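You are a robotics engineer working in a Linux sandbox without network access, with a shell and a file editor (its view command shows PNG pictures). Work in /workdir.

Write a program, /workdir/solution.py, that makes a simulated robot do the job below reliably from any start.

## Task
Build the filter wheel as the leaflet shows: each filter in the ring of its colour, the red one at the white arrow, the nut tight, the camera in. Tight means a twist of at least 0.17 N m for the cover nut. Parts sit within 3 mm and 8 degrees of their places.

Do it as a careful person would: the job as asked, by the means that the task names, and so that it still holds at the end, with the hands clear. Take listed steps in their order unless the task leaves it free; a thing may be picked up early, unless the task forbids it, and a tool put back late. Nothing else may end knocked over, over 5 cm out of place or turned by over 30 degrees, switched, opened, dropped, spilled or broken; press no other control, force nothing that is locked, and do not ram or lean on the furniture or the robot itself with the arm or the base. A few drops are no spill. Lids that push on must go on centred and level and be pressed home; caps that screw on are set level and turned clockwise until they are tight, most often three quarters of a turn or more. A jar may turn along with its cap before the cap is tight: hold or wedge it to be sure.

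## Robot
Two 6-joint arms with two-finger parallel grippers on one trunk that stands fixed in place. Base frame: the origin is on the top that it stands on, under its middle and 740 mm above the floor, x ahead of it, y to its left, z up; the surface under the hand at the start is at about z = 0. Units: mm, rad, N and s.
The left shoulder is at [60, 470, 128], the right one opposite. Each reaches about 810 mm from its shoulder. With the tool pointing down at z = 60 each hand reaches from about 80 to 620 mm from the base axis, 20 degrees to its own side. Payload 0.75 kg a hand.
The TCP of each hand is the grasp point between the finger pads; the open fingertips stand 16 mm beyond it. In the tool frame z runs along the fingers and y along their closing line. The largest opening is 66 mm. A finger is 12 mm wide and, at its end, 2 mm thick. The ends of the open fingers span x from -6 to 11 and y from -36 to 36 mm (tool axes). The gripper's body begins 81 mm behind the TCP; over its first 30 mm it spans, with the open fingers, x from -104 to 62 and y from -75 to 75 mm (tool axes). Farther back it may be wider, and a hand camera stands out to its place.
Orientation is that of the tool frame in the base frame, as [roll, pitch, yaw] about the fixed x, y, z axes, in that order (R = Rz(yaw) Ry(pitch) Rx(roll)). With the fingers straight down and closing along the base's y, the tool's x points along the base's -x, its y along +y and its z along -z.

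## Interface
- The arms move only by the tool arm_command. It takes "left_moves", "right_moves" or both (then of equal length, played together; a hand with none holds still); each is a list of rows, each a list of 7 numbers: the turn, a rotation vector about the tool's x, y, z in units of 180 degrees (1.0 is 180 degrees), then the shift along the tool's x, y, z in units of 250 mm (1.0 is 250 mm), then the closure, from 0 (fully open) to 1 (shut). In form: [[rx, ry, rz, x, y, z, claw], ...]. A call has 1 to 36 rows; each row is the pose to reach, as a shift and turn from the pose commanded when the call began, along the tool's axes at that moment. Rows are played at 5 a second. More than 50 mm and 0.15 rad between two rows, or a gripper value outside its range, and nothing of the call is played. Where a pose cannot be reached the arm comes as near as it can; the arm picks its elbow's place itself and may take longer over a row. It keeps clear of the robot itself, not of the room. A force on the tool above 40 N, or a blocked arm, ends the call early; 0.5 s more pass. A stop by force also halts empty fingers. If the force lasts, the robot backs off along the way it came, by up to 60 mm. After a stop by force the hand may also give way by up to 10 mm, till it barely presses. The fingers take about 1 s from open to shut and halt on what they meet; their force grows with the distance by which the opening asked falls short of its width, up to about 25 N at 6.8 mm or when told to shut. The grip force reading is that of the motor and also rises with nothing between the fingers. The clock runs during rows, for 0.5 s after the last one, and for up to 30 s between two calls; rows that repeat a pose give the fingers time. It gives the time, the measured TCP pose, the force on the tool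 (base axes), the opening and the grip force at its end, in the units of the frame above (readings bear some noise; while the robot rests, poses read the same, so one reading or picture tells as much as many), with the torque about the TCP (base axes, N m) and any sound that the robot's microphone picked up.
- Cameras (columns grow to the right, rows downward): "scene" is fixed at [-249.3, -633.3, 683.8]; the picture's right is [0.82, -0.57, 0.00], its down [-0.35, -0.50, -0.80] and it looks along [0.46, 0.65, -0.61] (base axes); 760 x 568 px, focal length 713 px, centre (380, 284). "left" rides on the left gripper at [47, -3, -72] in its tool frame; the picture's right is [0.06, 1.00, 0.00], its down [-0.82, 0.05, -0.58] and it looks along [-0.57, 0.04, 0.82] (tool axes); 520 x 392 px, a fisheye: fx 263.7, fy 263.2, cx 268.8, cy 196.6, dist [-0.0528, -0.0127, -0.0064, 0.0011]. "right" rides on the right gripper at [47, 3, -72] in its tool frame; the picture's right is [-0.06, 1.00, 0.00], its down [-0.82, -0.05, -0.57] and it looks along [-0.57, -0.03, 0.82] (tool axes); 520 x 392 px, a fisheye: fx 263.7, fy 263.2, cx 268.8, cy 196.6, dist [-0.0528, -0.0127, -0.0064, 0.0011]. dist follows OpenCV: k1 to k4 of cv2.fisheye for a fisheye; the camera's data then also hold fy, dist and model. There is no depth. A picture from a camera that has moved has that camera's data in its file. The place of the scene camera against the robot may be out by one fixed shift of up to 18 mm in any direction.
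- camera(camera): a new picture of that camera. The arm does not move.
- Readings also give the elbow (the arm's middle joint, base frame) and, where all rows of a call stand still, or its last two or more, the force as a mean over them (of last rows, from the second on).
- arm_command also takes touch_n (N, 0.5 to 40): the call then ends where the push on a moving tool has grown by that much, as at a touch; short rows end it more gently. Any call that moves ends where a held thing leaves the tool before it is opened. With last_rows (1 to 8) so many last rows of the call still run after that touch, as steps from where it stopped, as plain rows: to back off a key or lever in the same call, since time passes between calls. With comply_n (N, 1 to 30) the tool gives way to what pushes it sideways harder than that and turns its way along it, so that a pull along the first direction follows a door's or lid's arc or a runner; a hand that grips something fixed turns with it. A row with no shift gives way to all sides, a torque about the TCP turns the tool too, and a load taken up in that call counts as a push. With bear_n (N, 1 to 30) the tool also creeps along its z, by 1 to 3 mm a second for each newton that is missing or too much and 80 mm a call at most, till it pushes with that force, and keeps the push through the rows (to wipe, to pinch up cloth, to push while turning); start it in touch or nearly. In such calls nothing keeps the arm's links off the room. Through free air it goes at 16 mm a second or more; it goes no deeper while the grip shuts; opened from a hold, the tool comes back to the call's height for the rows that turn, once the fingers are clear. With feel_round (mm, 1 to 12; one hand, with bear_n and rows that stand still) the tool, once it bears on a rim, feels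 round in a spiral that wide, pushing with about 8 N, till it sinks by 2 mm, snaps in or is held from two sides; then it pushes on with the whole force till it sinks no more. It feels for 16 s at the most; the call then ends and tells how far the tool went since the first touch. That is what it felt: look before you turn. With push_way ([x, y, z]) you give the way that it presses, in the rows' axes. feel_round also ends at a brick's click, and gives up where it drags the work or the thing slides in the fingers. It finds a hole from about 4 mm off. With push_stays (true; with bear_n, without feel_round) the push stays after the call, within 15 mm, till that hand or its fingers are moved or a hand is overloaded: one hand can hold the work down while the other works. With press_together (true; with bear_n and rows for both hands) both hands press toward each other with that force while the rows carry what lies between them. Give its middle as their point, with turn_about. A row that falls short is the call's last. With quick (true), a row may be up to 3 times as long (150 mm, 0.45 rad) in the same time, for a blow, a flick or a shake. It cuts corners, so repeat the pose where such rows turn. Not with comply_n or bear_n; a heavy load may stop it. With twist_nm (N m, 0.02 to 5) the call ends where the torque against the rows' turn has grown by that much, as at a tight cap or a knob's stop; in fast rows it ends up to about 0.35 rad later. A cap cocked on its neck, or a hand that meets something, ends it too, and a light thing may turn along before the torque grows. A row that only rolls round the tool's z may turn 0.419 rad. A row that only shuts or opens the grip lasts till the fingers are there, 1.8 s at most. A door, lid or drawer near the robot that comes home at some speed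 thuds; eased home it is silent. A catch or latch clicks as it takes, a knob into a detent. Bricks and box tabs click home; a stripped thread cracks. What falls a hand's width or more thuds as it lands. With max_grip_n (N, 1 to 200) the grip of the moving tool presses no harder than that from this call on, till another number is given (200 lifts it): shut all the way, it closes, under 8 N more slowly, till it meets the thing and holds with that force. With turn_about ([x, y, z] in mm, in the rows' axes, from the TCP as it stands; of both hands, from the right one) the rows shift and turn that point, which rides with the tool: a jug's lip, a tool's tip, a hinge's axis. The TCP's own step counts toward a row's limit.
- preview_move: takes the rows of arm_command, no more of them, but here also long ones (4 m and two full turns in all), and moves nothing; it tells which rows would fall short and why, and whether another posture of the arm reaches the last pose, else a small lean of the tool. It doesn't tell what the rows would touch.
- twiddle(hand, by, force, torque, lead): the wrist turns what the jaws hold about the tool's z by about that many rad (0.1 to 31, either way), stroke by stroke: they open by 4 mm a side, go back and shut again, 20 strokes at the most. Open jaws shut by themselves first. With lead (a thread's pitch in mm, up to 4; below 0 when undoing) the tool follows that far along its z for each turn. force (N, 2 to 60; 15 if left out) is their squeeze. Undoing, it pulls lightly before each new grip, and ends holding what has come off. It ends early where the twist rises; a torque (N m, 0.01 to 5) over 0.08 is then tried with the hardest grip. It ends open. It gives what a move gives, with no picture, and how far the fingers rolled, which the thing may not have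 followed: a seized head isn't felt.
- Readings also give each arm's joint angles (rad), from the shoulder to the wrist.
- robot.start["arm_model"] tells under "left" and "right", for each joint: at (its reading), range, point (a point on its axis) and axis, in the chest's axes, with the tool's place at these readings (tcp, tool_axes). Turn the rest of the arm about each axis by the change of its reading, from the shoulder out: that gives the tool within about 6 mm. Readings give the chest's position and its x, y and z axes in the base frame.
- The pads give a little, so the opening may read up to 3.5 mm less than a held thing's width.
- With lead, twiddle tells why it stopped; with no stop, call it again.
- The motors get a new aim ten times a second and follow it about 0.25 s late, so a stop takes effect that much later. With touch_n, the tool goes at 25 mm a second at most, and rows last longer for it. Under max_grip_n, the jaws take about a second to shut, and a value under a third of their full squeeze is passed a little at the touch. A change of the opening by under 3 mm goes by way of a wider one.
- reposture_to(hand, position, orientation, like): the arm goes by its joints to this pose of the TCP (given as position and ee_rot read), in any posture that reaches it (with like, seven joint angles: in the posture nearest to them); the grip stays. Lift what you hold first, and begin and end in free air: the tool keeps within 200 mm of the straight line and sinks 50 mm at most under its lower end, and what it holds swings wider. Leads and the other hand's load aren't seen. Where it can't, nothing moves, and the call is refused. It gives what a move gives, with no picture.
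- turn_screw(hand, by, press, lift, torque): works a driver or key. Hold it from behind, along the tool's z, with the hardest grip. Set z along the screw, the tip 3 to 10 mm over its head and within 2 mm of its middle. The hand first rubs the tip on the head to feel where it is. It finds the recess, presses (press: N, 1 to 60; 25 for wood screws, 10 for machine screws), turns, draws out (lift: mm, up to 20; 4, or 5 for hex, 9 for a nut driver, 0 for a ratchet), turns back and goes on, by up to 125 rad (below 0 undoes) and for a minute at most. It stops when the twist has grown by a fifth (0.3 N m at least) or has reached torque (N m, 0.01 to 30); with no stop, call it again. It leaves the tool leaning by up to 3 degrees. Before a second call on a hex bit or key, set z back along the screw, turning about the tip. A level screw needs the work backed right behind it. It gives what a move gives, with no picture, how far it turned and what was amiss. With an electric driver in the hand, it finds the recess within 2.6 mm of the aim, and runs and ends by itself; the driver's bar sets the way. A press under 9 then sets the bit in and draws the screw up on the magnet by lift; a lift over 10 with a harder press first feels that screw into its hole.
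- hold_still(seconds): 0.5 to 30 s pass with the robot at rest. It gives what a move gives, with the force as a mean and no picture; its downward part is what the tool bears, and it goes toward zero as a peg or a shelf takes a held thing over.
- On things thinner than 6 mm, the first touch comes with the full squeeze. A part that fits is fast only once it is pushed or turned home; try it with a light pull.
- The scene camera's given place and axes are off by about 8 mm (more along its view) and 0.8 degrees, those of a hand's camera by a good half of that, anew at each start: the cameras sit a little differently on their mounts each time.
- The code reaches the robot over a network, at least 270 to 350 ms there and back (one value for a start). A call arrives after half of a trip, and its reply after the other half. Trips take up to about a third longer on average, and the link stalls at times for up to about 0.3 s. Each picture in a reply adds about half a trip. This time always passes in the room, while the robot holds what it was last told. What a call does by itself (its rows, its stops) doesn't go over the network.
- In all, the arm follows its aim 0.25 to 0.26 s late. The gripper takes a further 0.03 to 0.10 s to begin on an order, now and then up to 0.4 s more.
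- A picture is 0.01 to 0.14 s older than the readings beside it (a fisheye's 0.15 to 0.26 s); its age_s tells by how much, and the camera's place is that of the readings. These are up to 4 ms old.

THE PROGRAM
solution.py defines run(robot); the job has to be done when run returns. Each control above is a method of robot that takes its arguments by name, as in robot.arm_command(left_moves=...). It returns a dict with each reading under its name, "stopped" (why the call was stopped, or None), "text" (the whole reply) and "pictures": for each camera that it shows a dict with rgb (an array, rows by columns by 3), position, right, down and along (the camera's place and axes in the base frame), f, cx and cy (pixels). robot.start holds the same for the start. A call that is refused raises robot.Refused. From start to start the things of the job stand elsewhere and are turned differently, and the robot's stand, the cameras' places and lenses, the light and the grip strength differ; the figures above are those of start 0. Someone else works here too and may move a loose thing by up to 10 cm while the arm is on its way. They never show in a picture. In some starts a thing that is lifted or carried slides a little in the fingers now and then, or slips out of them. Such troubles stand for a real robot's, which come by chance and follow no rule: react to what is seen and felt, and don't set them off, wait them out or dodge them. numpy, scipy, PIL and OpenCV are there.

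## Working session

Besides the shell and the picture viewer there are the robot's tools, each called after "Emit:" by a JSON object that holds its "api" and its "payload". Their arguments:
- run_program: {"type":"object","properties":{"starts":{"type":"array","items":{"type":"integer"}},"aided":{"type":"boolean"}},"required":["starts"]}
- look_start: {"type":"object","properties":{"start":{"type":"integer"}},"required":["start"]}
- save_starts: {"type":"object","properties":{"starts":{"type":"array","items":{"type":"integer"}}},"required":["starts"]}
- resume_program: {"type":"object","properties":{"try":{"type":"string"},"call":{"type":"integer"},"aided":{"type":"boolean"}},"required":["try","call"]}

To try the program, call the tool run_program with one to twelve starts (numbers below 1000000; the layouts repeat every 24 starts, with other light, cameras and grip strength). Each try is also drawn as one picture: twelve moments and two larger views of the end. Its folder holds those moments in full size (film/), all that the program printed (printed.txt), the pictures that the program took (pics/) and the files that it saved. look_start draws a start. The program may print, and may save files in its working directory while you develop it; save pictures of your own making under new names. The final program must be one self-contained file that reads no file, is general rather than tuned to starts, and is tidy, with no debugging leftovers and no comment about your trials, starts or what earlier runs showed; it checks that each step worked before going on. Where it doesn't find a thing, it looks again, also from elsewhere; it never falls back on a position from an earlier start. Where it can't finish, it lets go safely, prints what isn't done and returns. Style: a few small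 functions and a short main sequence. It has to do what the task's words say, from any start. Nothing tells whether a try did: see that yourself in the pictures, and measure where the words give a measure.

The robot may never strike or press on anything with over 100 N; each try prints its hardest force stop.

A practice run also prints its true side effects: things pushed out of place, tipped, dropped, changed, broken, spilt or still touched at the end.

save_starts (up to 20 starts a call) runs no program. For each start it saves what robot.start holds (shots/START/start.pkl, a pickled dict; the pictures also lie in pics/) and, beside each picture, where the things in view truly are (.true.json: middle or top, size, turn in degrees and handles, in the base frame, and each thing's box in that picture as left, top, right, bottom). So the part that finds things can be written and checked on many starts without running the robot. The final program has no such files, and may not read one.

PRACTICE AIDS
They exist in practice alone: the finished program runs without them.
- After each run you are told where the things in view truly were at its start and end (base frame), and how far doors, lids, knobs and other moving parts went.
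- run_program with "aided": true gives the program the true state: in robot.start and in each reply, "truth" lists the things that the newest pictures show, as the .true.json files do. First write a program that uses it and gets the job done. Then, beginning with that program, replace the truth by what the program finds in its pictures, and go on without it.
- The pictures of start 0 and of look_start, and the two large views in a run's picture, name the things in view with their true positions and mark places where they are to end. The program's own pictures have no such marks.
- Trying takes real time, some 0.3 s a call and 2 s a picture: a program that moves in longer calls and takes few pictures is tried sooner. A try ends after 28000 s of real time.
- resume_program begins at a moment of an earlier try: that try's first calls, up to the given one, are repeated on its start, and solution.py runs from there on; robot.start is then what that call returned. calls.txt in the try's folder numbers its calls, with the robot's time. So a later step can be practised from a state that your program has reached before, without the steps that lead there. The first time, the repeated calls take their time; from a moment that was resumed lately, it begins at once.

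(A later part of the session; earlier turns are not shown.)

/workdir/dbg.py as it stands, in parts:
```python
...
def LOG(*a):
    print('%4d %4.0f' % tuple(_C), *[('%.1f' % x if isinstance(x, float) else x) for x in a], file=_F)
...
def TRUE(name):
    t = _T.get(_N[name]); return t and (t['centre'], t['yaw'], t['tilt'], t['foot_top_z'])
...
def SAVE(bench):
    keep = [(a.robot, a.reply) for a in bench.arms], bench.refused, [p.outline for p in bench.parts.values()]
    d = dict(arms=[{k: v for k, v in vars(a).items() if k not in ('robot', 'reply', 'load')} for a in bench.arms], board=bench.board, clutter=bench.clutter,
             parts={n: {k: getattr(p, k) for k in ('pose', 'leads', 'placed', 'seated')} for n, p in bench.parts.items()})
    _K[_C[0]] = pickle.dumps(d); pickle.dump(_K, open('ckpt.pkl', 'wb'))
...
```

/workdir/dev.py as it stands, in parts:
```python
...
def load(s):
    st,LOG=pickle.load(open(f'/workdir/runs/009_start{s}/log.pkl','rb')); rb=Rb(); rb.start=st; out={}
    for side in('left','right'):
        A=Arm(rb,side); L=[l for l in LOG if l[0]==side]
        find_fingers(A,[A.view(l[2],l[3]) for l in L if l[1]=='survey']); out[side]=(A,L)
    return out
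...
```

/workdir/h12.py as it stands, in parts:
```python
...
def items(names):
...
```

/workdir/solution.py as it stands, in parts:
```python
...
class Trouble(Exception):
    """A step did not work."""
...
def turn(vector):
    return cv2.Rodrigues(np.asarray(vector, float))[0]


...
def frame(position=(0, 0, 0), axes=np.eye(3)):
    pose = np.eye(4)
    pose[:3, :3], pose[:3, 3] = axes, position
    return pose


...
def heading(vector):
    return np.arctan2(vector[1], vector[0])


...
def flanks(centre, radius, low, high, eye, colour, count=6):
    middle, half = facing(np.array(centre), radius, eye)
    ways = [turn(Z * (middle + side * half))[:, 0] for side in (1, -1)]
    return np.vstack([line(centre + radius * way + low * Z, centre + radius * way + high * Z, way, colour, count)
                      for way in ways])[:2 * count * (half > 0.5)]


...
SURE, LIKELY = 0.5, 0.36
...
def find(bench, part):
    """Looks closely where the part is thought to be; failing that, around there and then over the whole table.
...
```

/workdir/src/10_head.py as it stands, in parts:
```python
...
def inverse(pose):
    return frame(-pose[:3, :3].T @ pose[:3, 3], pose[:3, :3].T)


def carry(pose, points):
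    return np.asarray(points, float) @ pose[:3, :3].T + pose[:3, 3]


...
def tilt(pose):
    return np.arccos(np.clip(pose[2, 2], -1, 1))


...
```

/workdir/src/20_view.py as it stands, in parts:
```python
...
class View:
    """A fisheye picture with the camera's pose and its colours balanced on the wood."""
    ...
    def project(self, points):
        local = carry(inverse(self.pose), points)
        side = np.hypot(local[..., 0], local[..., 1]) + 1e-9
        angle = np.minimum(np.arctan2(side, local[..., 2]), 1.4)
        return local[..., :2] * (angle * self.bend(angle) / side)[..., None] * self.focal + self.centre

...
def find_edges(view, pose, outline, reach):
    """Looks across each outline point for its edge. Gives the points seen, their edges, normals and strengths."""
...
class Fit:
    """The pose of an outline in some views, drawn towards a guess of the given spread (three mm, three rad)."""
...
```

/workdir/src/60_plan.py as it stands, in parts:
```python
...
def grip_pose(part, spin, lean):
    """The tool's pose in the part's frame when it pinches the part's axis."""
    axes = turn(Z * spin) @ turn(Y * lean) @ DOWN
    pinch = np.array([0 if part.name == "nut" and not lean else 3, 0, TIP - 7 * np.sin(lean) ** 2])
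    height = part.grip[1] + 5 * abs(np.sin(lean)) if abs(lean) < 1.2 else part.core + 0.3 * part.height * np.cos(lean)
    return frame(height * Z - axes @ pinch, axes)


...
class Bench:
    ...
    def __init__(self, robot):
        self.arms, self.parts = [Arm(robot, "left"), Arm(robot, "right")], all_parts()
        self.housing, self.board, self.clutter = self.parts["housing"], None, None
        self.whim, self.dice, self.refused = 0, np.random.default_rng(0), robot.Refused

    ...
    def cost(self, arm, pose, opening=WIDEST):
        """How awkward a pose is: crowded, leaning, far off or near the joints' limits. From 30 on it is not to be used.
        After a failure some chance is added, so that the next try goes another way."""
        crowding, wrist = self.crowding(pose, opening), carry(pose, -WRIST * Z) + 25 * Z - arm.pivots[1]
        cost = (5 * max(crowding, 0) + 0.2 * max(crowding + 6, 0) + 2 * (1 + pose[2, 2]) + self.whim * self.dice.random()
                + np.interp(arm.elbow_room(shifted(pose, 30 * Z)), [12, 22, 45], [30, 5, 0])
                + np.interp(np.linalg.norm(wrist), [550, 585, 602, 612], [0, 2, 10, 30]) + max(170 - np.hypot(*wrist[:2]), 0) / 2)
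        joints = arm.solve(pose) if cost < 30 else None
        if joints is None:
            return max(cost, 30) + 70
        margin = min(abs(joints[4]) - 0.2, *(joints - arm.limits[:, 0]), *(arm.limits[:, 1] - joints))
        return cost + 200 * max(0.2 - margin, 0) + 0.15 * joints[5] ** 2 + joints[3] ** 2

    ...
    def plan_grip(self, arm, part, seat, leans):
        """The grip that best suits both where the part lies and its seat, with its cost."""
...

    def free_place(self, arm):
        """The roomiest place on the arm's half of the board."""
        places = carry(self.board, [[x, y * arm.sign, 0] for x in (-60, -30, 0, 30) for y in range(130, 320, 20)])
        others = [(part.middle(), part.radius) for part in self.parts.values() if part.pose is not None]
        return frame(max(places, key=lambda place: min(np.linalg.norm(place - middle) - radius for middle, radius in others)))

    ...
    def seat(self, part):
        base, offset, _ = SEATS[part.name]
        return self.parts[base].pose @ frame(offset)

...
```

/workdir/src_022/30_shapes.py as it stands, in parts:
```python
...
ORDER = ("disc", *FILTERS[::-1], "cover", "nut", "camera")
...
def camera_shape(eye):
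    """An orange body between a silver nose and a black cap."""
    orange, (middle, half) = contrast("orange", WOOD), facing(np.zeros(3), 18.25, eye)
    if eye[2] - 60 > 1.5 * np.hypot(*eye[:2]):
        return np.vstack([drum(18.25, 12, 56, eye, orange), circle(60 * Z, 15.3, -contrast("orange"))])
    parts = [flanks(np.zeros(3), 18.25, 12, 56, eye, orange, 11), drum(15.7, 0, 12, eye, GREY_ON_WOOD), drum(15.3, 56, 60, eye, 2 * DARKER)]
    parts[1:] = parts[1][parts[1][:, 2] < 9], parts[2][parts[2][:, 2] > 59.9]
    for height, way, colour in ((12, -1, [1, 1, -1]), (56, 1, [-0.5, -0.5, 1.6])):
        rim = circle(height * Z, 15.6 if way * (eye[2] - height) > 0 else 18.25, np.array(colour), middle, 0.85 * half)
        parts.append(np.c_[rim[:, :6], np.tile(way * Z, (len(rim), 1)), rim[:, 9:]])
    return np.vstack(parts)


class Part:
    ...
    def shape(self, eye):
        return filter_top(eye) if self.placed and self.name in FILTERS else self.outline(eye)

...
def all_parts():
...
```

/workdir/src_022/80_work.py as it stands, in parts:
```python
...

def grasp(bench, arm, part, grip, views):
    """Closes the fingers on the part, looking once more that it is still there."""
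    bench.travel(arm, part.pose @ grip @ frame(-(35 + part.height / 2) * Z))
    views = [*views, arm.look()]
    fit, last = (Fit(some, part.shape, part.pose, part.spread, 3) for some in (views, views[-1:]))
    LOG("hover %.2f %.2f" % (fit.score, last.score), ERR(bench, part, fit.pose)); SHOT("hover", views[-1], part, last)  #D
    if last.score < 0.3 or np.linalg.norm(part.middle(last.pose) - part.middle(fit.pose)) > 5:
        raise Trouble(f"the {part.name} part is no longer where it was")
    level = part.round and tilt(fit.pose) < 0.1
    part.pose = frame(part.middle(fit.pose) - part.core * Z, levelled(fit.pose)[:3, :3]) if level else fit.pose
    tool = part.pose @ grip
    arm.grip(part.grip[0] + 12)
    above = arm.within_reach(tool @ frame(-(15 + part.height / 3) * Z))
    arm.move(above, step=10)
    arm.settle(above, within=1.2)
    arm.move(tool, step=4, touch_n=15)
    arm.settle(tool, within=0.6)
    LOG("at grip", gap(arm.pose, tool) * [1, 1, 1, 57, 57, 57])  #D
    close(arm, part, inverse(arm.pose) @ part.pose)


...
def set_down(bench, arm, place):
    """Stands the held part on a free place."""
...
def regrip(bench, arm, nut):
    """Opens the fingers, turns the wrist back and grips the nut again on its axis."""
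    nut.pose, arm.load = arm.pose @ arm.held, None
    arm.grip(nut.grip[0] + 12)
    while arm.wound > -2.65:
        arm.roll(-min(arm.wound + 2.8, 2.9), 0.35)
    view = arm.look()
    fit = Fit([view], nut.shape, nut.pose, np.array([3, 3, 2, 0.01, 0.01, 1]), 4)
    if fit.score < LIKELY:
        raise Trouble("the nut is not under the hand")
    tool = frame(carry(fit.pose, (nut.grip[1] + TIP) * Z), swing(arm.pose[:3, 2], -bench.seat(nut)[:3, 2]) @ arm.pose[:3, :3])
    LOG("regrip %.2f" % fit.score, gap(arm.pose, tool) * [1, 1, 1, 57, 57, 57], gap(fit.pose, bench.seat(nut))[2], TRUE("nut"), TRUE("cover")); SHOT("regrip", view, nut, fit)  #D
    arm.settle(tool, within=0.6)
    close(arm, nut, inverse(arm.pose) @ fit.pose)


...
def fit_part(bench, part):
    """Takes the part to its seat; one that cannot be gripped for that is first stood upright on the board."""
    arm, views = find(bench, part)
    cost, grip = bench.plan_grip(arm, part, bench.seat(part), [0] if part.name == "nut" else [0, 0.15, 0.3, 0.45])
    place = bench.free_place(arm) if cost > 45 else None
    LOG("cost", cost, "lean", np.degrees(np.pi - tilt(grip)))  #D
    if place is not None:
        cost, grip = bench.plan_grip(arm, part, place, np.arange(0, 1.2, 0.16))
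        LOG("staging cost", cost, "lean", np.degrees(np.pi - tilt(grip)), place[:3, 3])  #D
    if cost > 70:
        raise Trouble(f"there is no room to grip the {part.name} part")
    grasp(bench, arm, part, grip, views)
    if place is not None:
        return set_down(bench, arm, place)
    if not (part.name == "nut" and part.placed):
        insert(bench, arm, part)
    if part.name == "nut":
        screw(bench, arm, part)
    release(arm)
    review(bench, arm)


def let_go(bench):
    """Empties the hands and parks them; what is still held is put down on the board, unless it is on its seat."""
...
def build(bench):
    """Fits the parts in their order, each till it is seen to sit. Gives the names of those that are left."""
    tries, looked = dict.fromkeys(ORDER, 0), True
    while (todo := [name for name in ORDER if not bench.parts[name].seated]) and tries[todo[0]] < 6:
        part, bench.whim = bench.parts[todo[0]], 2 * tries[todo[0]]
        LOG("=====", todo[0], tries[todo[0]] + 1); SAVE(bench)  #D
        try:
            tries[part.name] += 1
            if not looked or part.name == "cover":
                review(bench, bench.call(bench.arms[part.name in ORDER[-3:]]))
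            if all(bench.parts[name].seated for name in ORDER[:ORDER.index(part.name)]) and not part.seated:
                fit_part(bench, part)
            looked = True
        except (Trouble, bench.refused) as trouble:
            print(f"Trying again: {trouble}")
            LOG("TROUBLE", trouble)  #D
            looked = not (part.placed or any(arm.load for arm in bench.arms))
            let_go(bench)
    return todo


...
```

View /workdir/v/a.png

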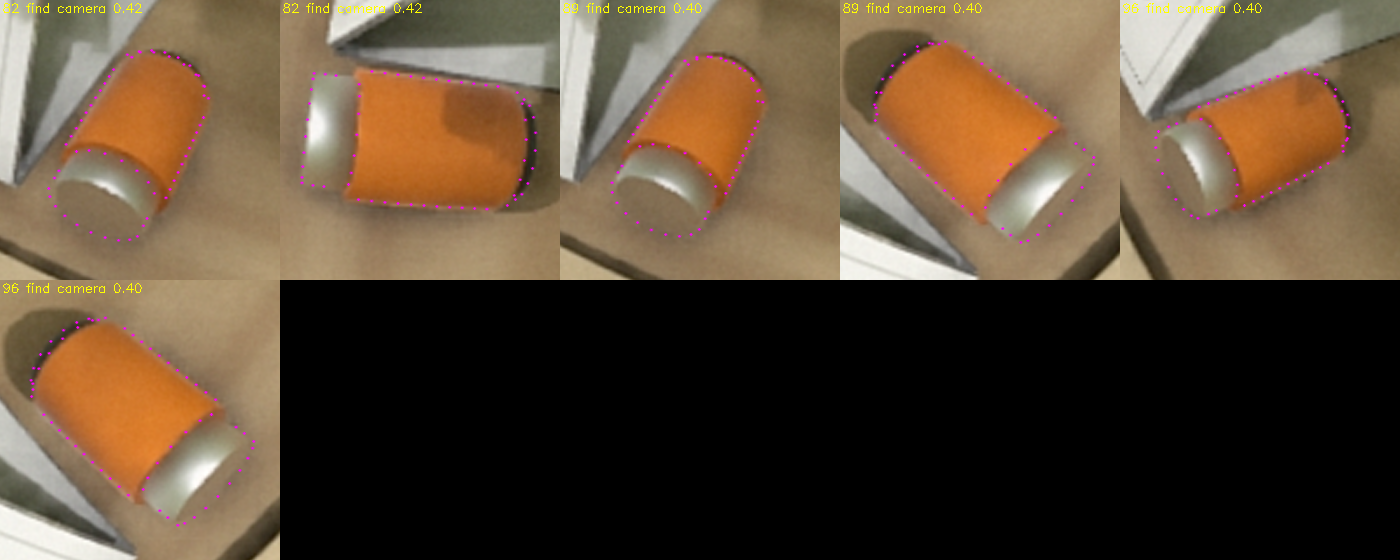

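```bash
cd /workdir && cat > c8.py <<'E'
from dev import *
P=all_parts(); p=P['camera']
for d in sorted(glob.glob('runs/02[12]*')+glob.glob('runs/016*')):
    try: S=pickle.load(open(d+'/shots.pkl','rb'))
    except Exception: continue
    for c,tag,n,pic,pose,clear,fit in S:
        if n!='camera' or fit is None: continue
        v=View(pic,pose); v.clear=clear
        f=Fit([v],p.shape,fit[0],p.spread,2.5)
        o=p.shape(carry(inverse(f.pose),v.pose[:3,3])); pts,edges,normals,trust=find_edges(v,f.pose,o,2)
        if not len(pts): continue
        miss=((v.project(carry(f.pose,pts))-edges)*normals).sum(1); g=trust*np.exp(-miss**2); z=pts[:,2]
        seg={'end':z<.1,'noseflank':(z>.1)&(z<11.9),'r12':abs(z-12)<.1,'flank':(z>12.1)&(z<55.9),'r56':abs(z-56)<.1,'cap':z>56.1}
        print(d[5:],c,tag,'tilt%.0f %.2f'%(np.degrees(tilt(f.pose)),f.score),' '.join('%s %d:%.2f/%.1f'%(k,m.sum(),trust[m].mean(),np.median(miss[m])) for k,m in seg.items() if m.any()))
E
export OMP_NUM_THREADS=1; python3 c8.py
```

```text
016_start13 560 find tilt1 0.75 r12 8:1.00/0.0 flank 22:1.00/-0.1 r56 11:0.42/0.7 cap 19:0.88/0.2
016_start13 560 find tilt1 0.70 r12 7:0.99/0.4 flank 22:1.00/-0.3 r56 12:0.58/1.7 cap 19:0.94/0.3
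016_start13 562 hover tilt1 0.69 r12 8:1.00/0.0 flank 22:1.00/-0.1 r56 12:0.39/0.5 cap 19:0.83/0.0
016_start2 684 find tilt3 0.67 r12 8:1.00/-0.0 flank 22:1.00/0.2 r56 12:0.46/1.3 cap 19:0.88/-0.5
016_start2 684 find tilt1 0.64 r12 7:1.00/-0.1 flank 22:1.00/-0.2 r56 13:0.57/1.7 cap 19:0.99/0.0
016_start2 686 hover tilt1 0.71 r12 7:1.00/0.3 flank 22:1.00/-0.3 r56 13:0.55/0.5 cap 19:0.89/0.1
016_start2 722 find tilt12 0.45 r12 5:1.00/0.2 flank 22:1.00/-0.0 r56 14:0.50/0.3 cap 19:0.08/0.5
016_start2 722 find tilt6 0.47 r12 4:1.00/0.2 flank 22:1.00/0.2 r56 16:0.50/0.0 cap 19:0.21/0.5
016_start2 726 find tilt93 0.19 end 9:0.33/-1.0 noseflank 4:0.50/0.4 r12 8:0.01/0.4 flank 22:0.48/0.3 r56 7:0.41/1.4 cap 10:0.00/1.2
016_start2 726 find tilt93 0.12 end 9:0.00/1.4 noseflank 4:0.00/1.1 r12 8:0.06/0.5 flank 22:0.35/0.5 r56 8:0.53/0.1 cap 9:0.00/-0.5
016_start2 751 find tilt101 0.04 end 10:0.34/0.4 noseflank 4:0.00/-0.7 r12 7:0.00/0.4 flank 22:0.11/0.5 r56 8:0.00/0.5 cap 9:0.00/-0.4
016_start2 751 find tilt102 0.15 end 10:0.00/0.3 noseflank 4:0.00/0.8 r12 7:0.00/0.4 flank 22:0.46/0.5 r56 8:0.06/-0.4 cap 9:0.10/0.4
016_start2 760 find tilt11 0.04 end 9:0.00/-0.1 noseflank 4:0.31/0.1 r12 7:0.00/0.6 flank 18:0.01/-0.3 r56 3:0.22/-0.3 cap 4:0.00/0.3
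016_start2 760 find tilt11 0.34 r12 8:0.75/0.4 flank 22:0.50/0.0 r56 6:0.33/0.9 cap 11:0.00/1.0
016_start2 767 find tilt84 0.17 end 10:0.00/-0.3 noseflank 4:0.00/1.2 r12 7:0.34/0.4 flank 22:0.46/-0.0 r56 8:0.54/0.5 cap 9:0.06/0.5
016_start2 767 find tilt83 0.14 end 10:0.00/-0.3 noseflank 4:0.00/0.6 r12 7:0.07/-0.2 flank 18:0.54/0.2
016_start2 792 find tilt15 0.37 r12 8:0.05/1.1 flank 22:0.97/-0.0 r56 12:0.52/-0.2 cap 19:0.00/1.1
016_start2 792 find tilt10 0.28 r56 19:0.53/0.2 cap 19:0.15/0.5
016_start2 796 find tilt11 0.39 r12 7:0.89/2.1 flank 22:1.00/-0.1 r56 13:0.46/0.0 cap 19:0.03/0.6
016_start2 796 find tilt8 0.48 r12 4:1.00/0.4 flank 22:1.00/-0.0 r56 17:0.47/0.5 cap 19:0.12/0.9
016_start2 800 find tilt3 0.40 end 9:0.00/1.6 noseflank 4:0.00/1.5 r12 8:0.81/-0.7 flank 22:1.00/-0.8 r56 7:1.00/0.4 cap 10:1.00/-0.3
016_start2 800 find tilt4 0.53 end 8:0.00/2.0 noseflank 2:0.00/0.5 r12 6:0.80/0.2 flank 11:1.00/-0.0 r56 4:0.91/-0.1 cap 2:1.00/-0.1
016_start2 804 find tilt93 0.08 end 10:0.00/0.8 noseflank 4:0.00/0.1 r12 7:0.00/1.1 flank 22:0.34/0.4 r56 8:0.07/0.2 cap 9:0.00/0.4
016_start2 804 find tilt95 0.15 end 9:0.00/-0.4 noseflank 4:0.00/-0.2 r12 8:0.04/1.1 flank 22:0.36/0.1 r56 8:0.56/0.6 cap 9:0.10/0.9
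016_start2 809 find tilt91 0.19 end 3:0.39/0.8 noseflank 2:0.00/-1.1 r12 8:0.16/0.4 flank 22:0.60/-0.4 r56 7:0.52/0.2 cap 10:0.18/0.1
016_start2 809 find tilt81 0.30 end 9:0.94/-0.3 noseflank 4:0.43/0.2 r12 8:0.13/0.4 flank 22:0.70/-0.3 r56 7:0.81/0.5 cap 10:0.20/0.1
016_start2 840 find tilt8 0.01 end 9:0.02/-1.0 noseflank 4:0.00/1.0 r12 8:0.00/-1.4 flank 22:0.00/0.0 r56 7:0.00/-0.7 cap 10:0.01/1.5
016_start2 840 find tilt8 0.26 r12 6:0.83/0.2 flank 22:0.50/0.1 r56 14:0.29/0.4 cap 19:0.02/0.9
016_start2 847 find tilt10 0.43 r12 6:1.00/0.8 flank 22:1.00/-0.0 r56 14:0.46/0.3 cap 19:0.10/0.5
016_start2 847 find tilt8 0.27 r12 4:1.00/0.1 flank 22:1.00/-0.3 r56 17:0.47/-0.2 cap 19:0.13/0.5
016_start2 851 find tilt11 0.39 r12 7:0.66/2.5 flank 22:1.00/-0.0 r56 13:0.46/-0.1 cap 19:0.02/0.8
016_start2 851 find tilt5 0.50 r12 5:1.00/0.5 flank 22:1.00/-0.1 r56 15:0.41/0.9 cap 19:0.19/0.7
016_start2 856 find tilt90 0.13 end 10:0.07/-0.8 noseflank 4:0.00/0.7 r12 7:0.51/0.2 flank 22:0.49/-0.1 r56 8:0.54/1.2 cap 9:0.10/0.5
016_start2 856 find tilt90 0.17 end 10:0.00/0.2 noseflank 4:0.04/-1.3 r12 7:0.00/0.5 flank 20:0.56/-0.4
016_start2 888 find tilt86 0.07 end 9:0.00/0.3 noseflank 4:0.03/0.8 r12 8:0.01/0.7 flank 13:0.02/0.1 r56 8:0.25/-0.5 cap 9:0.30/0.4
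016_start2 888 find tilt80 0.21 end 10:0.24/0.1 noseflank 4:0.00/0.4 r12 7:0.54/0.1 flank 12:0.23/0.3 r56 2:0.16/-1.2 cap 2:0.36/0.2
016_start2 895 find tilt10 0.47 r12 5:1.00/1.0 flank 22:1.00/0.0 r56 15:0.47/0.3 cap 19:0.13/0.5
016_start2 895 find tilt12 0.29 r12 4:1.00/-0.1 r56 17:0.48/-0.2 cap 19:0.07/0.7
016_start2 900 find tilt97 0.10 end 10:0.00/-1.3 noseflank 4:0.00/0.5 r12 7:0.00/0.2 flank 22:0.56/-0.1 r56 8:0.06/-0.3 cap 9:0.01/0.1
016_start2 900 find tilt89 0.32 end 10:0.00/1.2 noseflank 4:0.03/0.3 r12 4:0.00/0.5 flank 11:1.00/0.0 r56 3:0.42/-0.5 cap 4:0.75/-0.8
016_start2 925 find tilt19 0.34 r12 6:0.71/2.5 flank 22:0.88/0.0 r56 13:0.49/-1.2 cap 19:0.00/0.5
016_start2 925 find tilt13 0.26 r56 18:0.56/-0.1 cap 19:0.11/0.5
016_start2 929 find tilt90 0.14 end 9:0.25/-0.3 noseflank 4:0.50/1.2 r12 8:0.02/-0.0 flank 22:0.41/0.4 r56 7:0.00/2.0 cap 10:0.00/0.6
016_start2 929 find tilt96 0.14 end 9:0.22/0.5 noseflank 4:0.00/0.0 r12 8:0.03/0.5 flank 22:0.38/0.0 r56 8:0.45/0.4 cap 9:0.00/-0.2
016_start2 933 find tilt2 0.34 end 9:0.00/1.4 noseflank 4:0.00/1.5 r12 8:0.82/-0.9 flank 22:1.00/-1.0 r56 7:0.98/0.4 cap 10:0.99/-0.5
016_start2 933 find tilt2 0.56 end 8:0.00/1.8 noseflank 2:0.00/0.5 r12 6:0.65/0.0 flank 11:1.00/-0.1 r56 4:0.84/0.0 cap 2:1.00/0.7
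016_start2 937 find tilt11 0.48 r12 4:1.00/0.5 flank 22:1.00/-0.0 r56 16:0.50/0.1 cap 19:0.11/1.0
016_start2 937 find tilt7 0.51 r12 4:1.00/-0.3 flank 22:1.00/0.0 r56 17:0.47/0.1 cap 19:0.13/1.1
016_start2 941 find tilt12 0.39 r12 7:0.86/1.1 flank 22:0.97/-0.2 r56 13:0.46/-0.4 cap 19:0.10/0.8
016_start2 941 find tilt6 0.50 r12 4:1.00/0.1 flank 22:1.00/-0.1 r56 16:0.48/0.3 cap 19:0.17/0.9
016_start2 945 find tilt12 0.25 r12 6:0.87/1.2 flank 22:0.50/0.0 r56 14:0.43/0.4 cap 19:0.26/0.0
016_start2 945 find tilt10 0.23 r12 4:1.00/-0.2 r56 18:0.50/0.0 cap 19:0.06/0.5
016_start2 949 find tilt13 0.41 r12 6:1.00/1.4 flank 22:1.00/-0.4 r56 14:0.46/-0.4 cap 19:0.09/0.8
016_start2 949 find tilt7 0.50 r12 4:1.00/0.7 flank 22:1.00/-0.1 r56 16:0.49/0.4 cap 19:0.11/0.5
016_start2 985 find tilt9 0.42 r12 6:1.00/1.1 flank 22:1.00/-0.1 r56 14:0.43/0.1 cap 19:0.10/1.0
016_start2 985 find tilt11 0.47 r12 4:1.00/0.6 flank 22:1.00/-0.0 r56 16:0.55/-0.7 cap 19:0.11/0.5
016_start2 989 find tilt12 0.43 r12 6:1.00/0.8 flank 22:1.00/-0.1 r56 13:0.46/0.5 cap 19:0.08/0.5
016_start2 989 find tilt6 0.48 r12 4:1.00/-0.0 flank 22:1.00/-0.0 r56 16:0.45/0.3 cap 19:0.17/1.0
016_start2 994 find tilt76 0.07 end 10:0.00/0.1 noseflank 4:0.00/0.3 r12 7:0.59/-0.3 flank 22:0.06/-0.5 r56 8:0.22/0.5 cap 9:0.15/-0.2
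016_start2 994 find tilt71 0.24 end 10:0.00/-0.3 noseflank 4:0.00/-0.9 r12 7:0.15/-1.3 flank 16:0.78/-0.0 r56 2:0.50/-0.7 cap 2:0.91/-0.8
016_start2 1022 find tilt11 0.48 r12 4:1.00/0.1 flank 22:1.00/0.1 r56 15:0.53/0.3 cap 19:0.08/1.2
016_start2 1022 find tilt8 0.50 r12 4:1.00/0.8 flank 22:1.00/-0.0 r56 15:0.51/-0.3 cap 19:0.12/1.0
016_start2 1026 find tilt94 0.08 end 10:0.00/0.1 noseflank 4:0.00/-0.9 r12 7:0.00/0.9 flank 22:0.36/-0.1 r56 8:0.04/0.9 cap 9:0.00/0.5
016_start2 1026 find tilt93 0.09 end 9:0.00/0.5 noseflank 4:0.00/1.6 r12 8:0.02/0.6 flank 22:0.36/0.2 r56 8:0.29/0.2 cap 9:0.00/1.0
016_start2 1031 find tilt6 0.33 end 9:0.05/0.5 noseflank 4:0.00/1.5 r12 8:0.79/0.3 flank 22:1.00/-0.5 r56 7:0.99/0.2 cap 10:0.54/-2.1
016_start2 1031 find tilt12 0.44 end 9:0.00/2.5 noseflank 4:0.00/1.4 r12 8:0.52/-0.8 flank 11:0.99/0.0 r56 2:0.88/1.0 cap 3:1.00/0.0
016_start2 1036 find tilt100 0.15 end 9:0.00/0.7 noseflank 4:0.41/1.8 r12 7:0.01/-1.3 flank 22:0.26/0.5 r56 8:0.59/-0.3 cap 9:0.19/-0.0
016_start2 1036 find tilt97 0.14 end 9:0.00/0.0 noseflank 4:0.00/-1.2 r12 8:0.00/0.2 flank 22:0.18/0.4 r56 8:0.74/0.2 cap 9:0.37/0.7
016_start2 1040 find tilt90 0.09 end 9:0.00/-0.4 noseflank 4:0.00/0.7 r12 8:0.00/-0.0 flank 22:0.13/-0.1 r56 7:0.02/-0.6 cap 10:0.65/0.1
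016_start2 1040 find tilt92 0.19 end 9:0.00/0.7 noseflank 4:0.00/0.4 r12 8:0.26/1.0 flank 22:0.57/0.2 r56 7:0.82/0.8 cap 10:0.00/-0.0
016_start2 1066 find tilt16 0.36 r12 7:0.18/1.0 flank 22:1.00/-0.0 r56 12:0.51/-0.6 cap 19:0.00/1.4
016_start2 1066 find tilt10 0.45 r12 5:1.00/-0.3 flank 22:1.00/-0.1 r56 15:0.45/-0.2 cap 19:0.12/1.0
016_start2 1070 find tilt14 0.49 r12 5:1.00/1.0 flank 22:1.00/-0.1 r56 15:0.53/0.4 cap 19:0.05/0.5
016_start2 1070 find tilt7 0.24 r12 4:1.00/-0.0 flank 22:1.00/-0.3 r56 17:0.47/-0.2 cap 19:0.16/0.6
016_start2 1074 find tilt2 0.43 end 9:0.00/1.9 noseflank 4:0.00/1.5 r12 8:0.85/-0.5 flank 22:1.00/-1.0 r56 7:1.00/0.5 cap 10:1.00/-0.2
016_start2 1074 find tilt2 0.51 end 8:0.00/1.0 noseflank 3:0.00/0.5 r12 7:0.59/0.0 flank 11:1.00/-0.1 r56 4:0.71/-0.1 cap 2:1.00/0.8
016_start2 1078 find tilt9 0.43 r12 6:1.00/1.6 flank 22:1.00/-0.2 r56 14:0.43/0.2 cap 19:0.11/0.5
016_start2 1078 find tilt8 0.29 r12 4:1.00/-0.3 r56 18:0.50/-0.1 cap 19:0.12/1.4
016_start2 1082 find tilt11 0.37 r12 7:0.95/2.5 flank 22:0.99/-0.5 r56 13:0.44/0.0 cap 19:0.05/0.5
016_start2 1082 find tilt7 0.46 r12 4:1.00/0.7 flank 22:1.00/-0.0 r56 16:0.50/0.4 cap 19:0.21/0.8
016_start2 1086 find tilt95 0.09 end 9:0.00/-0.6 noseflank 4:0.00/1.2 r12 7:0.00/0.5 flank 22:0.37/0.4 r56 8:0.15/-0.2 cap 9:0.13/0.6
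016_start2 1086 find tilt90 0.12 end 9:0.23/0.5 noseflank 4:0.00/0.4 r12 8:0.02/0.6 flank 22:0.39/0.5 r56 7:0.30/0.2 cap 9:0.00/-0.5
016_start2 1111 find tilt111 0.08 end 10:0.00/1.0 noseflank 4:0.28/-0.1 r12 7:0.00/0.7 flank 22:0.49/0.2 r56 8:0.13/1.2 cap 9:0.07/0.5
016_start2 1111 find tilt112 0.08 end 10:0.00/-0.1 noseflank 4:0.00/0.8 r12 7:0.01/0.5 flank 22:0.36/-0.5 r56 8:0.00/-0.5 cap 9:0.10/0.3
016_start2 1116 find tilt31 0.52 r12 5:0.98/0.2 flank 22:1.00/0.3 r56 15:0.83/-0.5 cap 19:0.00/1.6
016_start2 1116 find tilt22 0.59 r12 4:1.00/0.1 r56 12:0.75/-0.4 cap 13:0.00/1.5
016_start2 1121 find tilt6 0.36 r12 8:0.09/1.6 flank 22:0.99/-0.1 r56 12:0.42/-0.2 cap 19:0.05/1.1
016_start2 1121 find tilt7 0.45 r12 4:1.00/0.1 flank 22:1.00/0.1 r56 15:0.40/0.1 cap 19:0.16/0.5
016_start2 1148 find tilt99 0.03 end 9:0.23/0.5 noseflank 4:0.00/-0.2 r12 7:0.00/-0.4 flank 22:0.10/0.6 r56 8:0.00/-0.8 cap 9:0.00/-0.2
016_start2 1148 find tilt95 0.21 end 10:0.00/0.2 noseflank 4:0.00/0.6 r12 7:0.00/-0.6 flank 22:0.49/-0.0 r56 8:0.09/0.0 cap 9:0.21/0.2
016_start2 1153 find tilt11 0.30 end 9:0.16/1.3 noseflank 4:0.12/1.6 r12 8:0.62/0.9 flank 22:0.71/0.1 r56 7:0.96/0.1 cap 10:0.25/0.9
016_start2 1153 find tilt10 0.42 end 9:0.00/2.5 noseflank 4:0.00/0.7 r12 8:0.43/-0.4 flank 11:1.00/0.0 r56 3:0.85/0.2 cap 4:0.77/-0.6
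016_start2 1158 find tilt2 0.55 r12 8:0.99/0.5 flank 22:1.00/-0.9 r56 11:0.50/-0.6 cap 19:0.73/-0.8
016_start2 1158 find tilt2 0.82 r12 6:1.00/-0.1 flank 22:1.00/-0.2 r56 14:0.82/-0.1 cap 19:0.99/0.0
016_start2 1162 find tilt10 0.39 r12 7:0.99/2.5 flank 22:0.99/-0.4 r56 13:0.44/0.4 cap 19:0.08/0.5
016_start2 1162 find tilt6 0.43 r12 5:1.00/-0.4 flank 22:1.00/0.0 r56 15:0.47/0.2 cap 19:0.22/1.4
016_start2 1188 find tilt18 0.38 r12 7:0.62/2.5 flank 22:1.00/-0.0 r56 13:0.48/-0.1 cap 19:0.00/1.6
016_start2 1188 find tilt9 0.26 r12 4:1.00/0.1 r56 17:0.47/-0.0 cap 19:0.11/0.9
016_start2 1192 find tilt14 0.35 r12 6:1.00/0.6 flank 22:1.00/-0.4 r56 14:0.50/0.3 cap 19:0.06/0.6
016_start2 1192 find tilt8 0.50 r12 4:1.00/0.4 flank 22:1.00/-0.1 r56 16:0.49/-0.2 cap 19:0.21/1.5
016_start2 1196 find tilt2 0.46 end 9:0.00/2.5 noseflank 4:0.00/0.8 r12 8:0.83/-0.6 flank 22:1.00/-0.9 r56 7:1.00/0.5 cap 10:1.00/-0.3
016_start2 1196 find tilt1 0.52 end 8:0.00/2.1 noseflank 3:0.00/0.5 r12 7:0.55/-0.1 flank 11:1.00/-0.0 r56 4:0.74/0.0 cap 3:1.00/0.6
016_start2 1200 find tilt105 0.06 end 10:0.00/0.5 noseflank 4:0.09/0.4 r12 7:0.00/0.5 flank 22:0.36/0.8 r56 8:0.07/0.2 cap 9:0.26/-0.4
016_start2 1200 find tilt110 0.09 end 10:0.00/0.7 noseflank 4:0.00/1.7 r12 7:0.00/0.5 flank 22:0.50/-1.0 r56 8:0.27/-0.8 cap 9:0.29/0.5
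016_start2 1225 find tilt76 0.07 end 10:0.00/-0.6 noseflank 4:0.00/0.9 r12 7:0.46/-0.5 flank 22:0.03/0.3 r56 8:0.24/0.8 cap 9:0.18/0.5
016_start2 1225 find tilt78 0.30 end 10:0.00/-0.5 noseflank 4:0.11/0.3 r12 7:0.00/-1.0 flank 15:0.74/0.0 r56 2:0.37/-0.1 cap 2:0.93/0.1
016_start2 1230 find tilt9 0.37 r12 7:0.86/1.5 flank 22:1.00/-0.2 r56 13:0.38/0.5 cap 19:0.16/0.5
016_start2 1230 find tilt8 0.33 r12 5:1.00/0.9 flank 22:1.00/-0.1 r56 15:0.47/0.0 cap 19:0.10/1.0
016_start2 1256 find tilt8 0.35 r12 8:0.00/-0.2 flank 22:0.91/-0.1 r56 11:0.44/0.7 cap 19:0.00/0.9
016_start2 1256 find tilt7 0.46 r12 5:1.00/-0.2 flank 22:1.00/-0.0 r56 15:0.40/0.4 cap 19:0.11/1.0
016_start2 1260 find tilt92 0.05 end 10:0.11/-1.6 noseflank 4:0.00/-1.7 r12 7:0.13/-1.5 flank 22:0.08/0.5 r56 8:0.14/-0.5 cap 9:0.16/-1.0
016_start2 1260 find tilt89 0.14 end 10:0.00/-0.6 noseflank 4:0.00/1.5 r12 7:0.05/-1.5 flank 22:0.50/0.1 r56 8:0.20/0.2 cap 9:0.13/-0.0
016_start2 1264 find tilt4 0.07 end 9:0.00/2.3 noseflank 4:0.00/2.1 r12 8:0.79/-1.8 flank 22:1.00/-1.5 r56 7:1.00/1.1 cap 10:0.99/-1.7
016_start2 1264 find tilt4 0.52 end 8:0.00/2.1 noseflank 2:0.00/0.5 r12 6:0.71/-0.2 flank 11:1.00/-0.1 r56 4:0.95/-0.0 cap 2:1.00/-0.6
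016_start2 1268 find tilt7 0.48 r12 6:1.00/0.4 flank 22:1.00/-0.4 r56 14:0.43/0.0 cap 19:0.18/0.6
016_start2 1268 find tilt6 0.55 r12 4:1.00/0.6 flank 22:1.00/-0.0 r56 16:0.49/0.6 cap 19:0.11/0.9
016_start2 1295 find tilt87 0.06 end 9:0.11/-0.0 noseflank 4:0.07/-0.6 r12 7:0.00/1.5 flank 22:0.26/-0.6 r56 8:0.01/1.1 cap 9:0.00/1.0
016_start2 1295 find tilt95 0.14 end 9:0.22/1.0 noseflank 4:0.00/1.3 r12 8:0.03/1.7 flank 22:0.41/0.2 r56 8:0.59/0.7 cap 9:0.04/0.5
016_start2 1300 find tilt4 0.03 end 9:0.00/0.5 noseflank 4:0.00/0.4 r12 8:0.17/-0.2 flank 22:0.00/1.2 r56 7:0.00/1.5 cap 10:0.15/0.5
016_start2 1300 find tilt2 0.32 end 8:0.00/1.7 noseflank 2:0.00/0.5 r12 7:0.45/1.5 flank 11:0.99/0.0 r56 2:0.00/0.7 cap 1:0.05/0.6
016_start2 1305 find tilt2 0.49 r12 8:1.00/-0.0 flank 22:1.00/-0.4 r56 12:0.48/-1.0 cap 19:0.57/0.4
016_start2 1305 find tilt1 0.46 r12 6:1.00/-1.3 flank 22:1.00/-2.5 r56 14:0.73/-0.2 cap 19:0.96/-2.0
016_start2 1309 find tilt11 0.23 r12 7:1.00/0.9 flank 22:1.00/-0.9 r56 13:0.42/-0.5 cap 19:0.11/0.5
016_start2 1309 find tilt7 0.51 r12 4:1.00/0.2 flank 22:1.00/0.0 r56 16:0.50/0.3 cap 19:0.12/0.9
016_start2 1335 find tilt18 0.39 r12 7:0.73/2.5 flank 22:1.00/-0.1 r56 13:0.46/0.0 cap 19:0.00/0.9
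016_start2 1335 find tilt11 0.27 r56 20:0.55/0.1 cap 19:0.09/0.5
016_start2 1339 find tilt8 0.39 r12 7:0.49/0.7 flank 22:1.00/-0.2 r56 13:0.39/0.2 cap 19:0.10/0.6
016_start2 1339 find tilt7 0.49 r12 4:1.00/0.3 flank 22:1.00/0.0 r56 17:0.47/0.6 cap 19:0.11/0.6
016_start2 1343 find tilt2 0.38 end 9:0.00/1.8 noseflank 4:0.00/1.5 r12 8:0.84/-0.6 flank 22:1.00/-0.9 r56 7:1.00/0.2 cap 10:1.00/-0.2
016_start2 1343 find tilt2 0.55 end 8:0.00/1.5 noseflank 2:0.00/0.5 r12 6:0.61/0.0 flank 11:1.00/-0.1 r56 4:0.78/0.0 cap 2:1.00/0.6
016_start2 1347 find tilt10 0.46 r12 5:1.00/1.5 flank 22:1.00/-0.1 r56 15:0.50/-0.0 cap 19:0.11/0.5
016_start2 1347 find tilt7 0.47 r12 4:1.00/0.3 flank 22:1.00/0.0 r56 17:0.44/0.2 cap 19:0.13/0.5
016_start2 1351 find tilt9 0.38 r12 7:1.00/1.5 flank 22:1.00/-0.3 r56 13:0.46/-0.5 cap 19:0.08/0.6
016_start2 1351 find tilt4 0.50 r12 5:1.00/-0.6 flank 22:1.00/-0.1 r56 14:0.41/-0.1 cap 19:0.22/0.4
016_start2 1355 find tilt11 0.28 r12 7:0.66/1.4 flank 22:0.68/-0.0 r56 13:0.38/0.4 cap 19:0.31/1.1
016_start2 1355 find tilt10 0.30 r12 4:1.00/0.2 r56 18:0.51/0.5 cap 19:0.07/0.5
016_start2 1359 find tilt12 0.31 r12 6:1.00/1.0 flank 22:1.00/-0.7 r56 13:0.46/-0.1 cap 19:0.10/0.5
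016_start2 1359 find tilt7 0.51 r12 4:1.00/0.1 flank 22:1.00/-0.1 r56 17:0.53/0.5 cap 19:0.21/0.8
016_start2 1384 find tilt89 0.04 end 10:0.03/0.5 noseflank 4:0.00/0.8 r12 7:0.00/-0.3 flank 22:0.29/0.6 r56 8:0.00/0.7 cap 9:0.02/0.5
016_start2 1384 find tilt94 0.18 end 9:0.22/0.5 noseflank 4:0.00/-1.2 r12 8:0.09/-0.4 flank 22:0.40/0.9 r56 8:0.59/0.2 cap 9:0.02/-1.0
016_start2 1389 find tilt4 0.02 end 9:0.00/0.5 noseflank 4:0.05/-0.1 r12 8:0.13/-0.0 flank 22:0.01/-0.2 r56 7:0.00/-0.2 cap 10:0.03/-0.2
016_start2 1389 find tilt2 0.28 end 8:0.00/2.4 noseflank 3:0.00/0.8 r12 7:0.35/0.1 flank 11:1.00/-0.0 r56 4:0.00/1.7 cap 4:0.12/0.6
016_start2 1394 find tilt0 0.53 r12 8:1.00/0.8 flank 22:1.00/-0.3 r56 11:0.48/-0.5 cap 19:0.70/0.6
016_start2 1394 find tilt2 0.81 r12 6:1.00/-0.3 flank 22:1.00/-0.6 r56 14:0.83/-0.6 cap 19:0.97/-0.1
021_start15 82 find tilt92 0.43 end 10:0.00/-0.8 noseflank 4:0.47/0.1 r12 7:0.69/0.0 flank 22:0.95/-0.0 r56 8:0.25/0.1 cap 9:0.05/-0.9
021_start15 82 find tilt90 0.51 end 10:0.65/-0.0 noseflank 4:0.50/0.9 r12 7:0.16/-0.3 flank 22:1.00/-0.4 r56 8:0.64/0.3 cap 9:0.68/0.1
021_start15 89 find tilt93 0.39 end 10:0.04/-0.7 noseflank 4:0.50/-0.1 r12 7:0.62/-0.0 flank 22:1.00/0.2 r56 8:0.27/0.1 cap 9:0.03/-1.1
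021_start15 89 find tilt96 0.43 end 10:0.00/0.8 noseflank 4:0.37/-1.6 r12 7:0.08/-1.0 flank 22:1.00/0.0 r56 8:0.66/0.0 cap 9:0.19/-1.0
021_start15 96 find tilt93 0.45 end 10:0.04/-0.1 noseflank 4:0.48/0.1 r12 7:0.47/0.2 flank 22:1.00/0.0 r56 8:0.49/0.2 cap 9:0.21/-0.8
021_start15 96 find tilt93 0.45 end 10:0.03/0.8 noseflank 4:0.42/-0.4 r12 7:0.18/0.5 flank 22:1.00/0.0 r56 8:0.68/0.2 cap 9:0.21/-0.3
021_start16 81 find tilt80 0.61 end 9:0.70/0.3 noseflank 4:0.50/0.3 r12 8:0.34/-0.0 flank 22:1.00/-0.4 r56 7:0.74/-0.1 cap 10:0.67/1.2
021_start16 81 find tilt86 0.63 end 9:0.57/0.5 noseflank 4:0.58/0.1 r12 7:0.18/-0.2 flank 22:0.96/-0.4 r56 8:0.59/0.3 cap 9:0.80/-0.0
021_start16 84 hover tilt80 0.59 r12 7:0.97/-0.0 flank 22:0.75/0.0 r56 13:0.40/0.2 cap 19:0.77/0.0
021_start16 107 find tilt1 0.66 r12 8:1.00/0.1 flank 22:1.00/-0.2 r56 12:0.36/1.5 cap 19:0.80/0.1
021_start16 107 find tilt1 0.69 r12 7:1.00/0.9 flank 22:1.00/-0.1 r56 13:0.48/1.5 cap 19:0.89/0.0
021_start7 114 find tilt87 0.61 end 10:0.76/0.2 noseflank 4:0.50/-0.7 r12 7:0.13/0.5 flank 22:1.00/-0.0 r56 8:0.67/0.3 cap 9:0.52/0.0
021_start7 114 find tilt90 0.65 end 10:0.72/0.0 noseflank 4:0.48/-0.8 r12 7:0.22/0.2 flank 22:0.99/-0.1 r56 8:0.66/0.2 cap 9:0.60/0.7
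021_start7 123 find tilt92 0.59 end 9:0.81/0.1 noseflank 4:0.39/0.0 r12 8:0.09/-0.5 flank 22:1.00/0.0 r56 8:0.78/-0.0 cap 9:0.36/0.2
021_start7 123 find tilt92 0.63 end 9:0.63/-0.1 noseflank 4:0.53/-0.2 r12 7:0.11/-0.5 flank 22:1.00/0.1 r56 8:0.78/0.1 cap 9:0.58/0.0
021_start7 125 hover tilt91 0.04 end 8:0.26/0.7 noseflank 4:0.81/0.0 r12 7:0.00/0.5 flank 22:0.17/-0.0 r56 6:0.00/-0.3 cap 11:0.00/1.7
021_start7 133 find tilt90 0.50 end 10:0.02/-0.1 noseflank 4:0.60/0.3 r12 7:0.88/-0.2 flank 22:1.00/0.1 r56 8:0.52/0.2 cap 9:0.09/0.1
021_start7 133 find tilt90 0.64 end 9:0.82/0.1 noseflank 4:0.49/-0.4 r12 8:0.28/-0.3 flank 22:1.00/0.1 r56 8:0.77/-0.1 cap 9:0.44/0.0
021_start7 135 hover tilt91 0.11 end 8:0.63/-0.2 noseflank 4:0.50/0.3 r12 7:0.08/1.2 flank 22:0.20/0.3 r56 7:0.00/-1.3 cap 10:0.00/0.3
022_start1 547 find tilt1 0.76 r12 8:1.00/-0.1 flank 22:1.00/0.0 r56 11:0.40/0.8 cap 19:0.85/0.0
022_start1 547 find tilt1 0.74 r12 7:1.00/0.3 flank 22:0.97/-0.2 r56 13:0.54/0.5 cap 19:0.94/0.2
022_start1 549 hover tilt1 0.73 r12 8:1.00/0.1 flank 22:1.00/-0.2 r56 12:0.37/0.5 cap 19:0.84/0.2
022_start2 541 find tilt2 0.70 r12 8:1.00/-0.2 flank 22:1.00/0.2 r56 12:0.50/0.8 cap 19:0.92/-0.5
022_start2 541 find tilt1 0.71 r12 7:1.00/0.3 flank 22:1.00/-0.2 r56 13:0.70/2.0 cap 19:1.00/0.1
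022_start2 543 hover tilt1 0.71 r12 7:1.00/0.3 flank 22:1.00/-0.3 r56 13:0.59/0.2 cap 19:0.95/0.3
022_start3 560 find tilt1 0.62 r12 8:1.00/-0.0 flank 22:1.00/0.1 r56 11:0.37/1.5 cap 19:0.78/-0.2
022_start3 560 find tilt0 0.58 r12 7:0.89/0.2 flank 22:0.83/-0.2 r56 12:0.48/2.0 cap 19:0.83/0.1
022_start3 562 hover tilt0 0.68 r12 8:1.00/0.1 flank 22:1.00/-0.1 r56 12:0.45/0.1 cap 19:0.82/0.3
```

```bash
cd /workdir && python3 - <<'E'
def sub(f,a,b,n=1):
    s=open(f).read(); assert s.count(a)>=1,(f,a); open(f,'w').write(s.replace(a,b) if n==0 else s.replace(a,b,n))
sub('src/30_shapes.py',"flanks(np.zeros(3), 18.25, 12, 56, eye, orange, 11)","flanks(np.zeros(3), 18.25, 12, 56, eye, orange, 14)")
sub('src/30_shapes.py',"parts[1][parts[1][:, 2] < 9], parts[2]","parts[1][parts[1][:, 2] < 9][::2], parts[2]")
sub('src/60_plan.py',"TIP - 7 * np.sin(lean) ** 2","TIP - 5.5 * np.sin(lean) ** 2")
sub('src/60_plan.py','''        After a failure some chance is added, so that the next try goes another way."""
        crowding, wrist = self.crowding(pose, opening), carry''','''        After failures it may be closer, and some chance is added so that the next try goes another way."""
        crowding, wrist = self.crowding(pose, opening) - self.failures, carry''')
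sub('src/60_plan.py',"self.whim * self.dice.random()","2 * self.failures * self.dice.random()")
sub('src/60_plan.py',"self.whim, self.dice","self.failures, self.dice")
sub('src/60_plan.py','''    def free_place(self, arm):''','''    def plan(self, arm, part):
        """A grip and where to go with it: the part's seat (None), else a free place to stand it on, else one to lay it on across the arm."""
        upright = self.free_place(arm)
        across = turn(Z * heading(upright[:3, 3] - arm.pivots[1])) @ turn(X * np.pi / 2)
        lying = frame(upright[:3, 3] + part.radius * Z - part.core * across[:, 2], across)
        for place, leans, limit in ((None, [0] if part.name == "nut" else [0, 0.15, 0.3, 0.45], 45),
                                    (upright, [*np.arange(0, 0.6, 0.16), *np.arange(0.64, 1.15, 0.08)], 70),
                                    (lying, [1.57, 1.75, 1.9, 2.05, 2.25], 70)):
            cost, grip = self.plan_grip(arm, part, self.seat(part) if place is None else place, leans)
            LOG("cost", cost, "lean", np.degrees(np.pi - tilt(grip)), None if place is None else place[:3, 3])  #D
            if cost < limit:
                return grip, place
        raise Trouble(f"there is no room to grip the {part.name} part")

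    def free_place(self, arm):''')
s=open('src/80_work.py').read()
a=s.index("    cost, grip = bench.plan_grip(arm, part, bench.seat(part)"); b=s.index("    grasp(bench, arm, part, grip, views)\n    if place")
s=s[:a]+"    grip, place = bench.plan(arm, part)\n"+s[b:]
s=s.replace('''one that cannot be gripped for that is first stood upright on the board.''','''one that cannot be gripped for that is first set down on a better place.''')
s=s.replace('''    if fit.score < LIKELY:
        raise Trouble("the nut is not under the hand")''','''    if fit.score < 0.22:
        raise Trouble("the nut is not under the hand")''')
s=s.replace('''    tries, looked = dict.fromkeys(ORDER, 0), True
    while (todo := [name for name in ORDER if not bench.parts[name].seated]) and tries[todo[0]] < 6:
        part, bench.whim = bench.parts[todo[0]], 2 * tries[todo[0]]''','''    tries, failures, looked = dict.fromkeys(ORDER, 0), dict.fromkeys(ORDER, 0), True
    while (todo := [name for name in ORDER if not bench.parts[name].seated]) and tries[todo[0]] < 9:
        part, bench.failures = bench.parts[todo[0]], min(failures[todo[0]], 4)''')
s=s.replace('''            looked = not (part.placed or''','''            failures[part.name] += 1
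            looked = not (part.placed or''')
open('src/80_work.py','w').write(s)
E
cat > stage.py <<'E'

def build(bench):
    for name in ('nut','camera'):
        part=bench.parts[name]; bench.failures=0
        for k in range(4):
            LOG("=====",name,k); SAVE(bench)
            try:
                arm,views=find(bench,part)
                if tilt(part.pose)<0.3: LOG('upright',TRUE(name)); break
                grip,place=bench.plan(arm,part)
                grasp(bench, arm, part, grip, views)
                set_down(bench, arm, place)
            except (Trouble, bench.refused) as trouble:
                LOG("TROUBLE", trouble); let_go(bench); bench.failures+=1
    return []
E
cat > build.sh <<'E'
#!/bin/bash
# usage: build.sh [extra files]   (no extra files: final build without debug lines)
cd /workdir
if [ $# -eq 0 ]; then cat src/[1-8]*.py | grep -v '#D$' | sed -e :a -e '/^\n*$/{$d;N;ba' -e '}' > solution.py; else cat src/[1-8]*.py "$@" > solution.py; fi
python3 -m py_compile solution.py && wc -l solution.py
E
./build.sh dbg.py
```

```text
1244 solution.py
```

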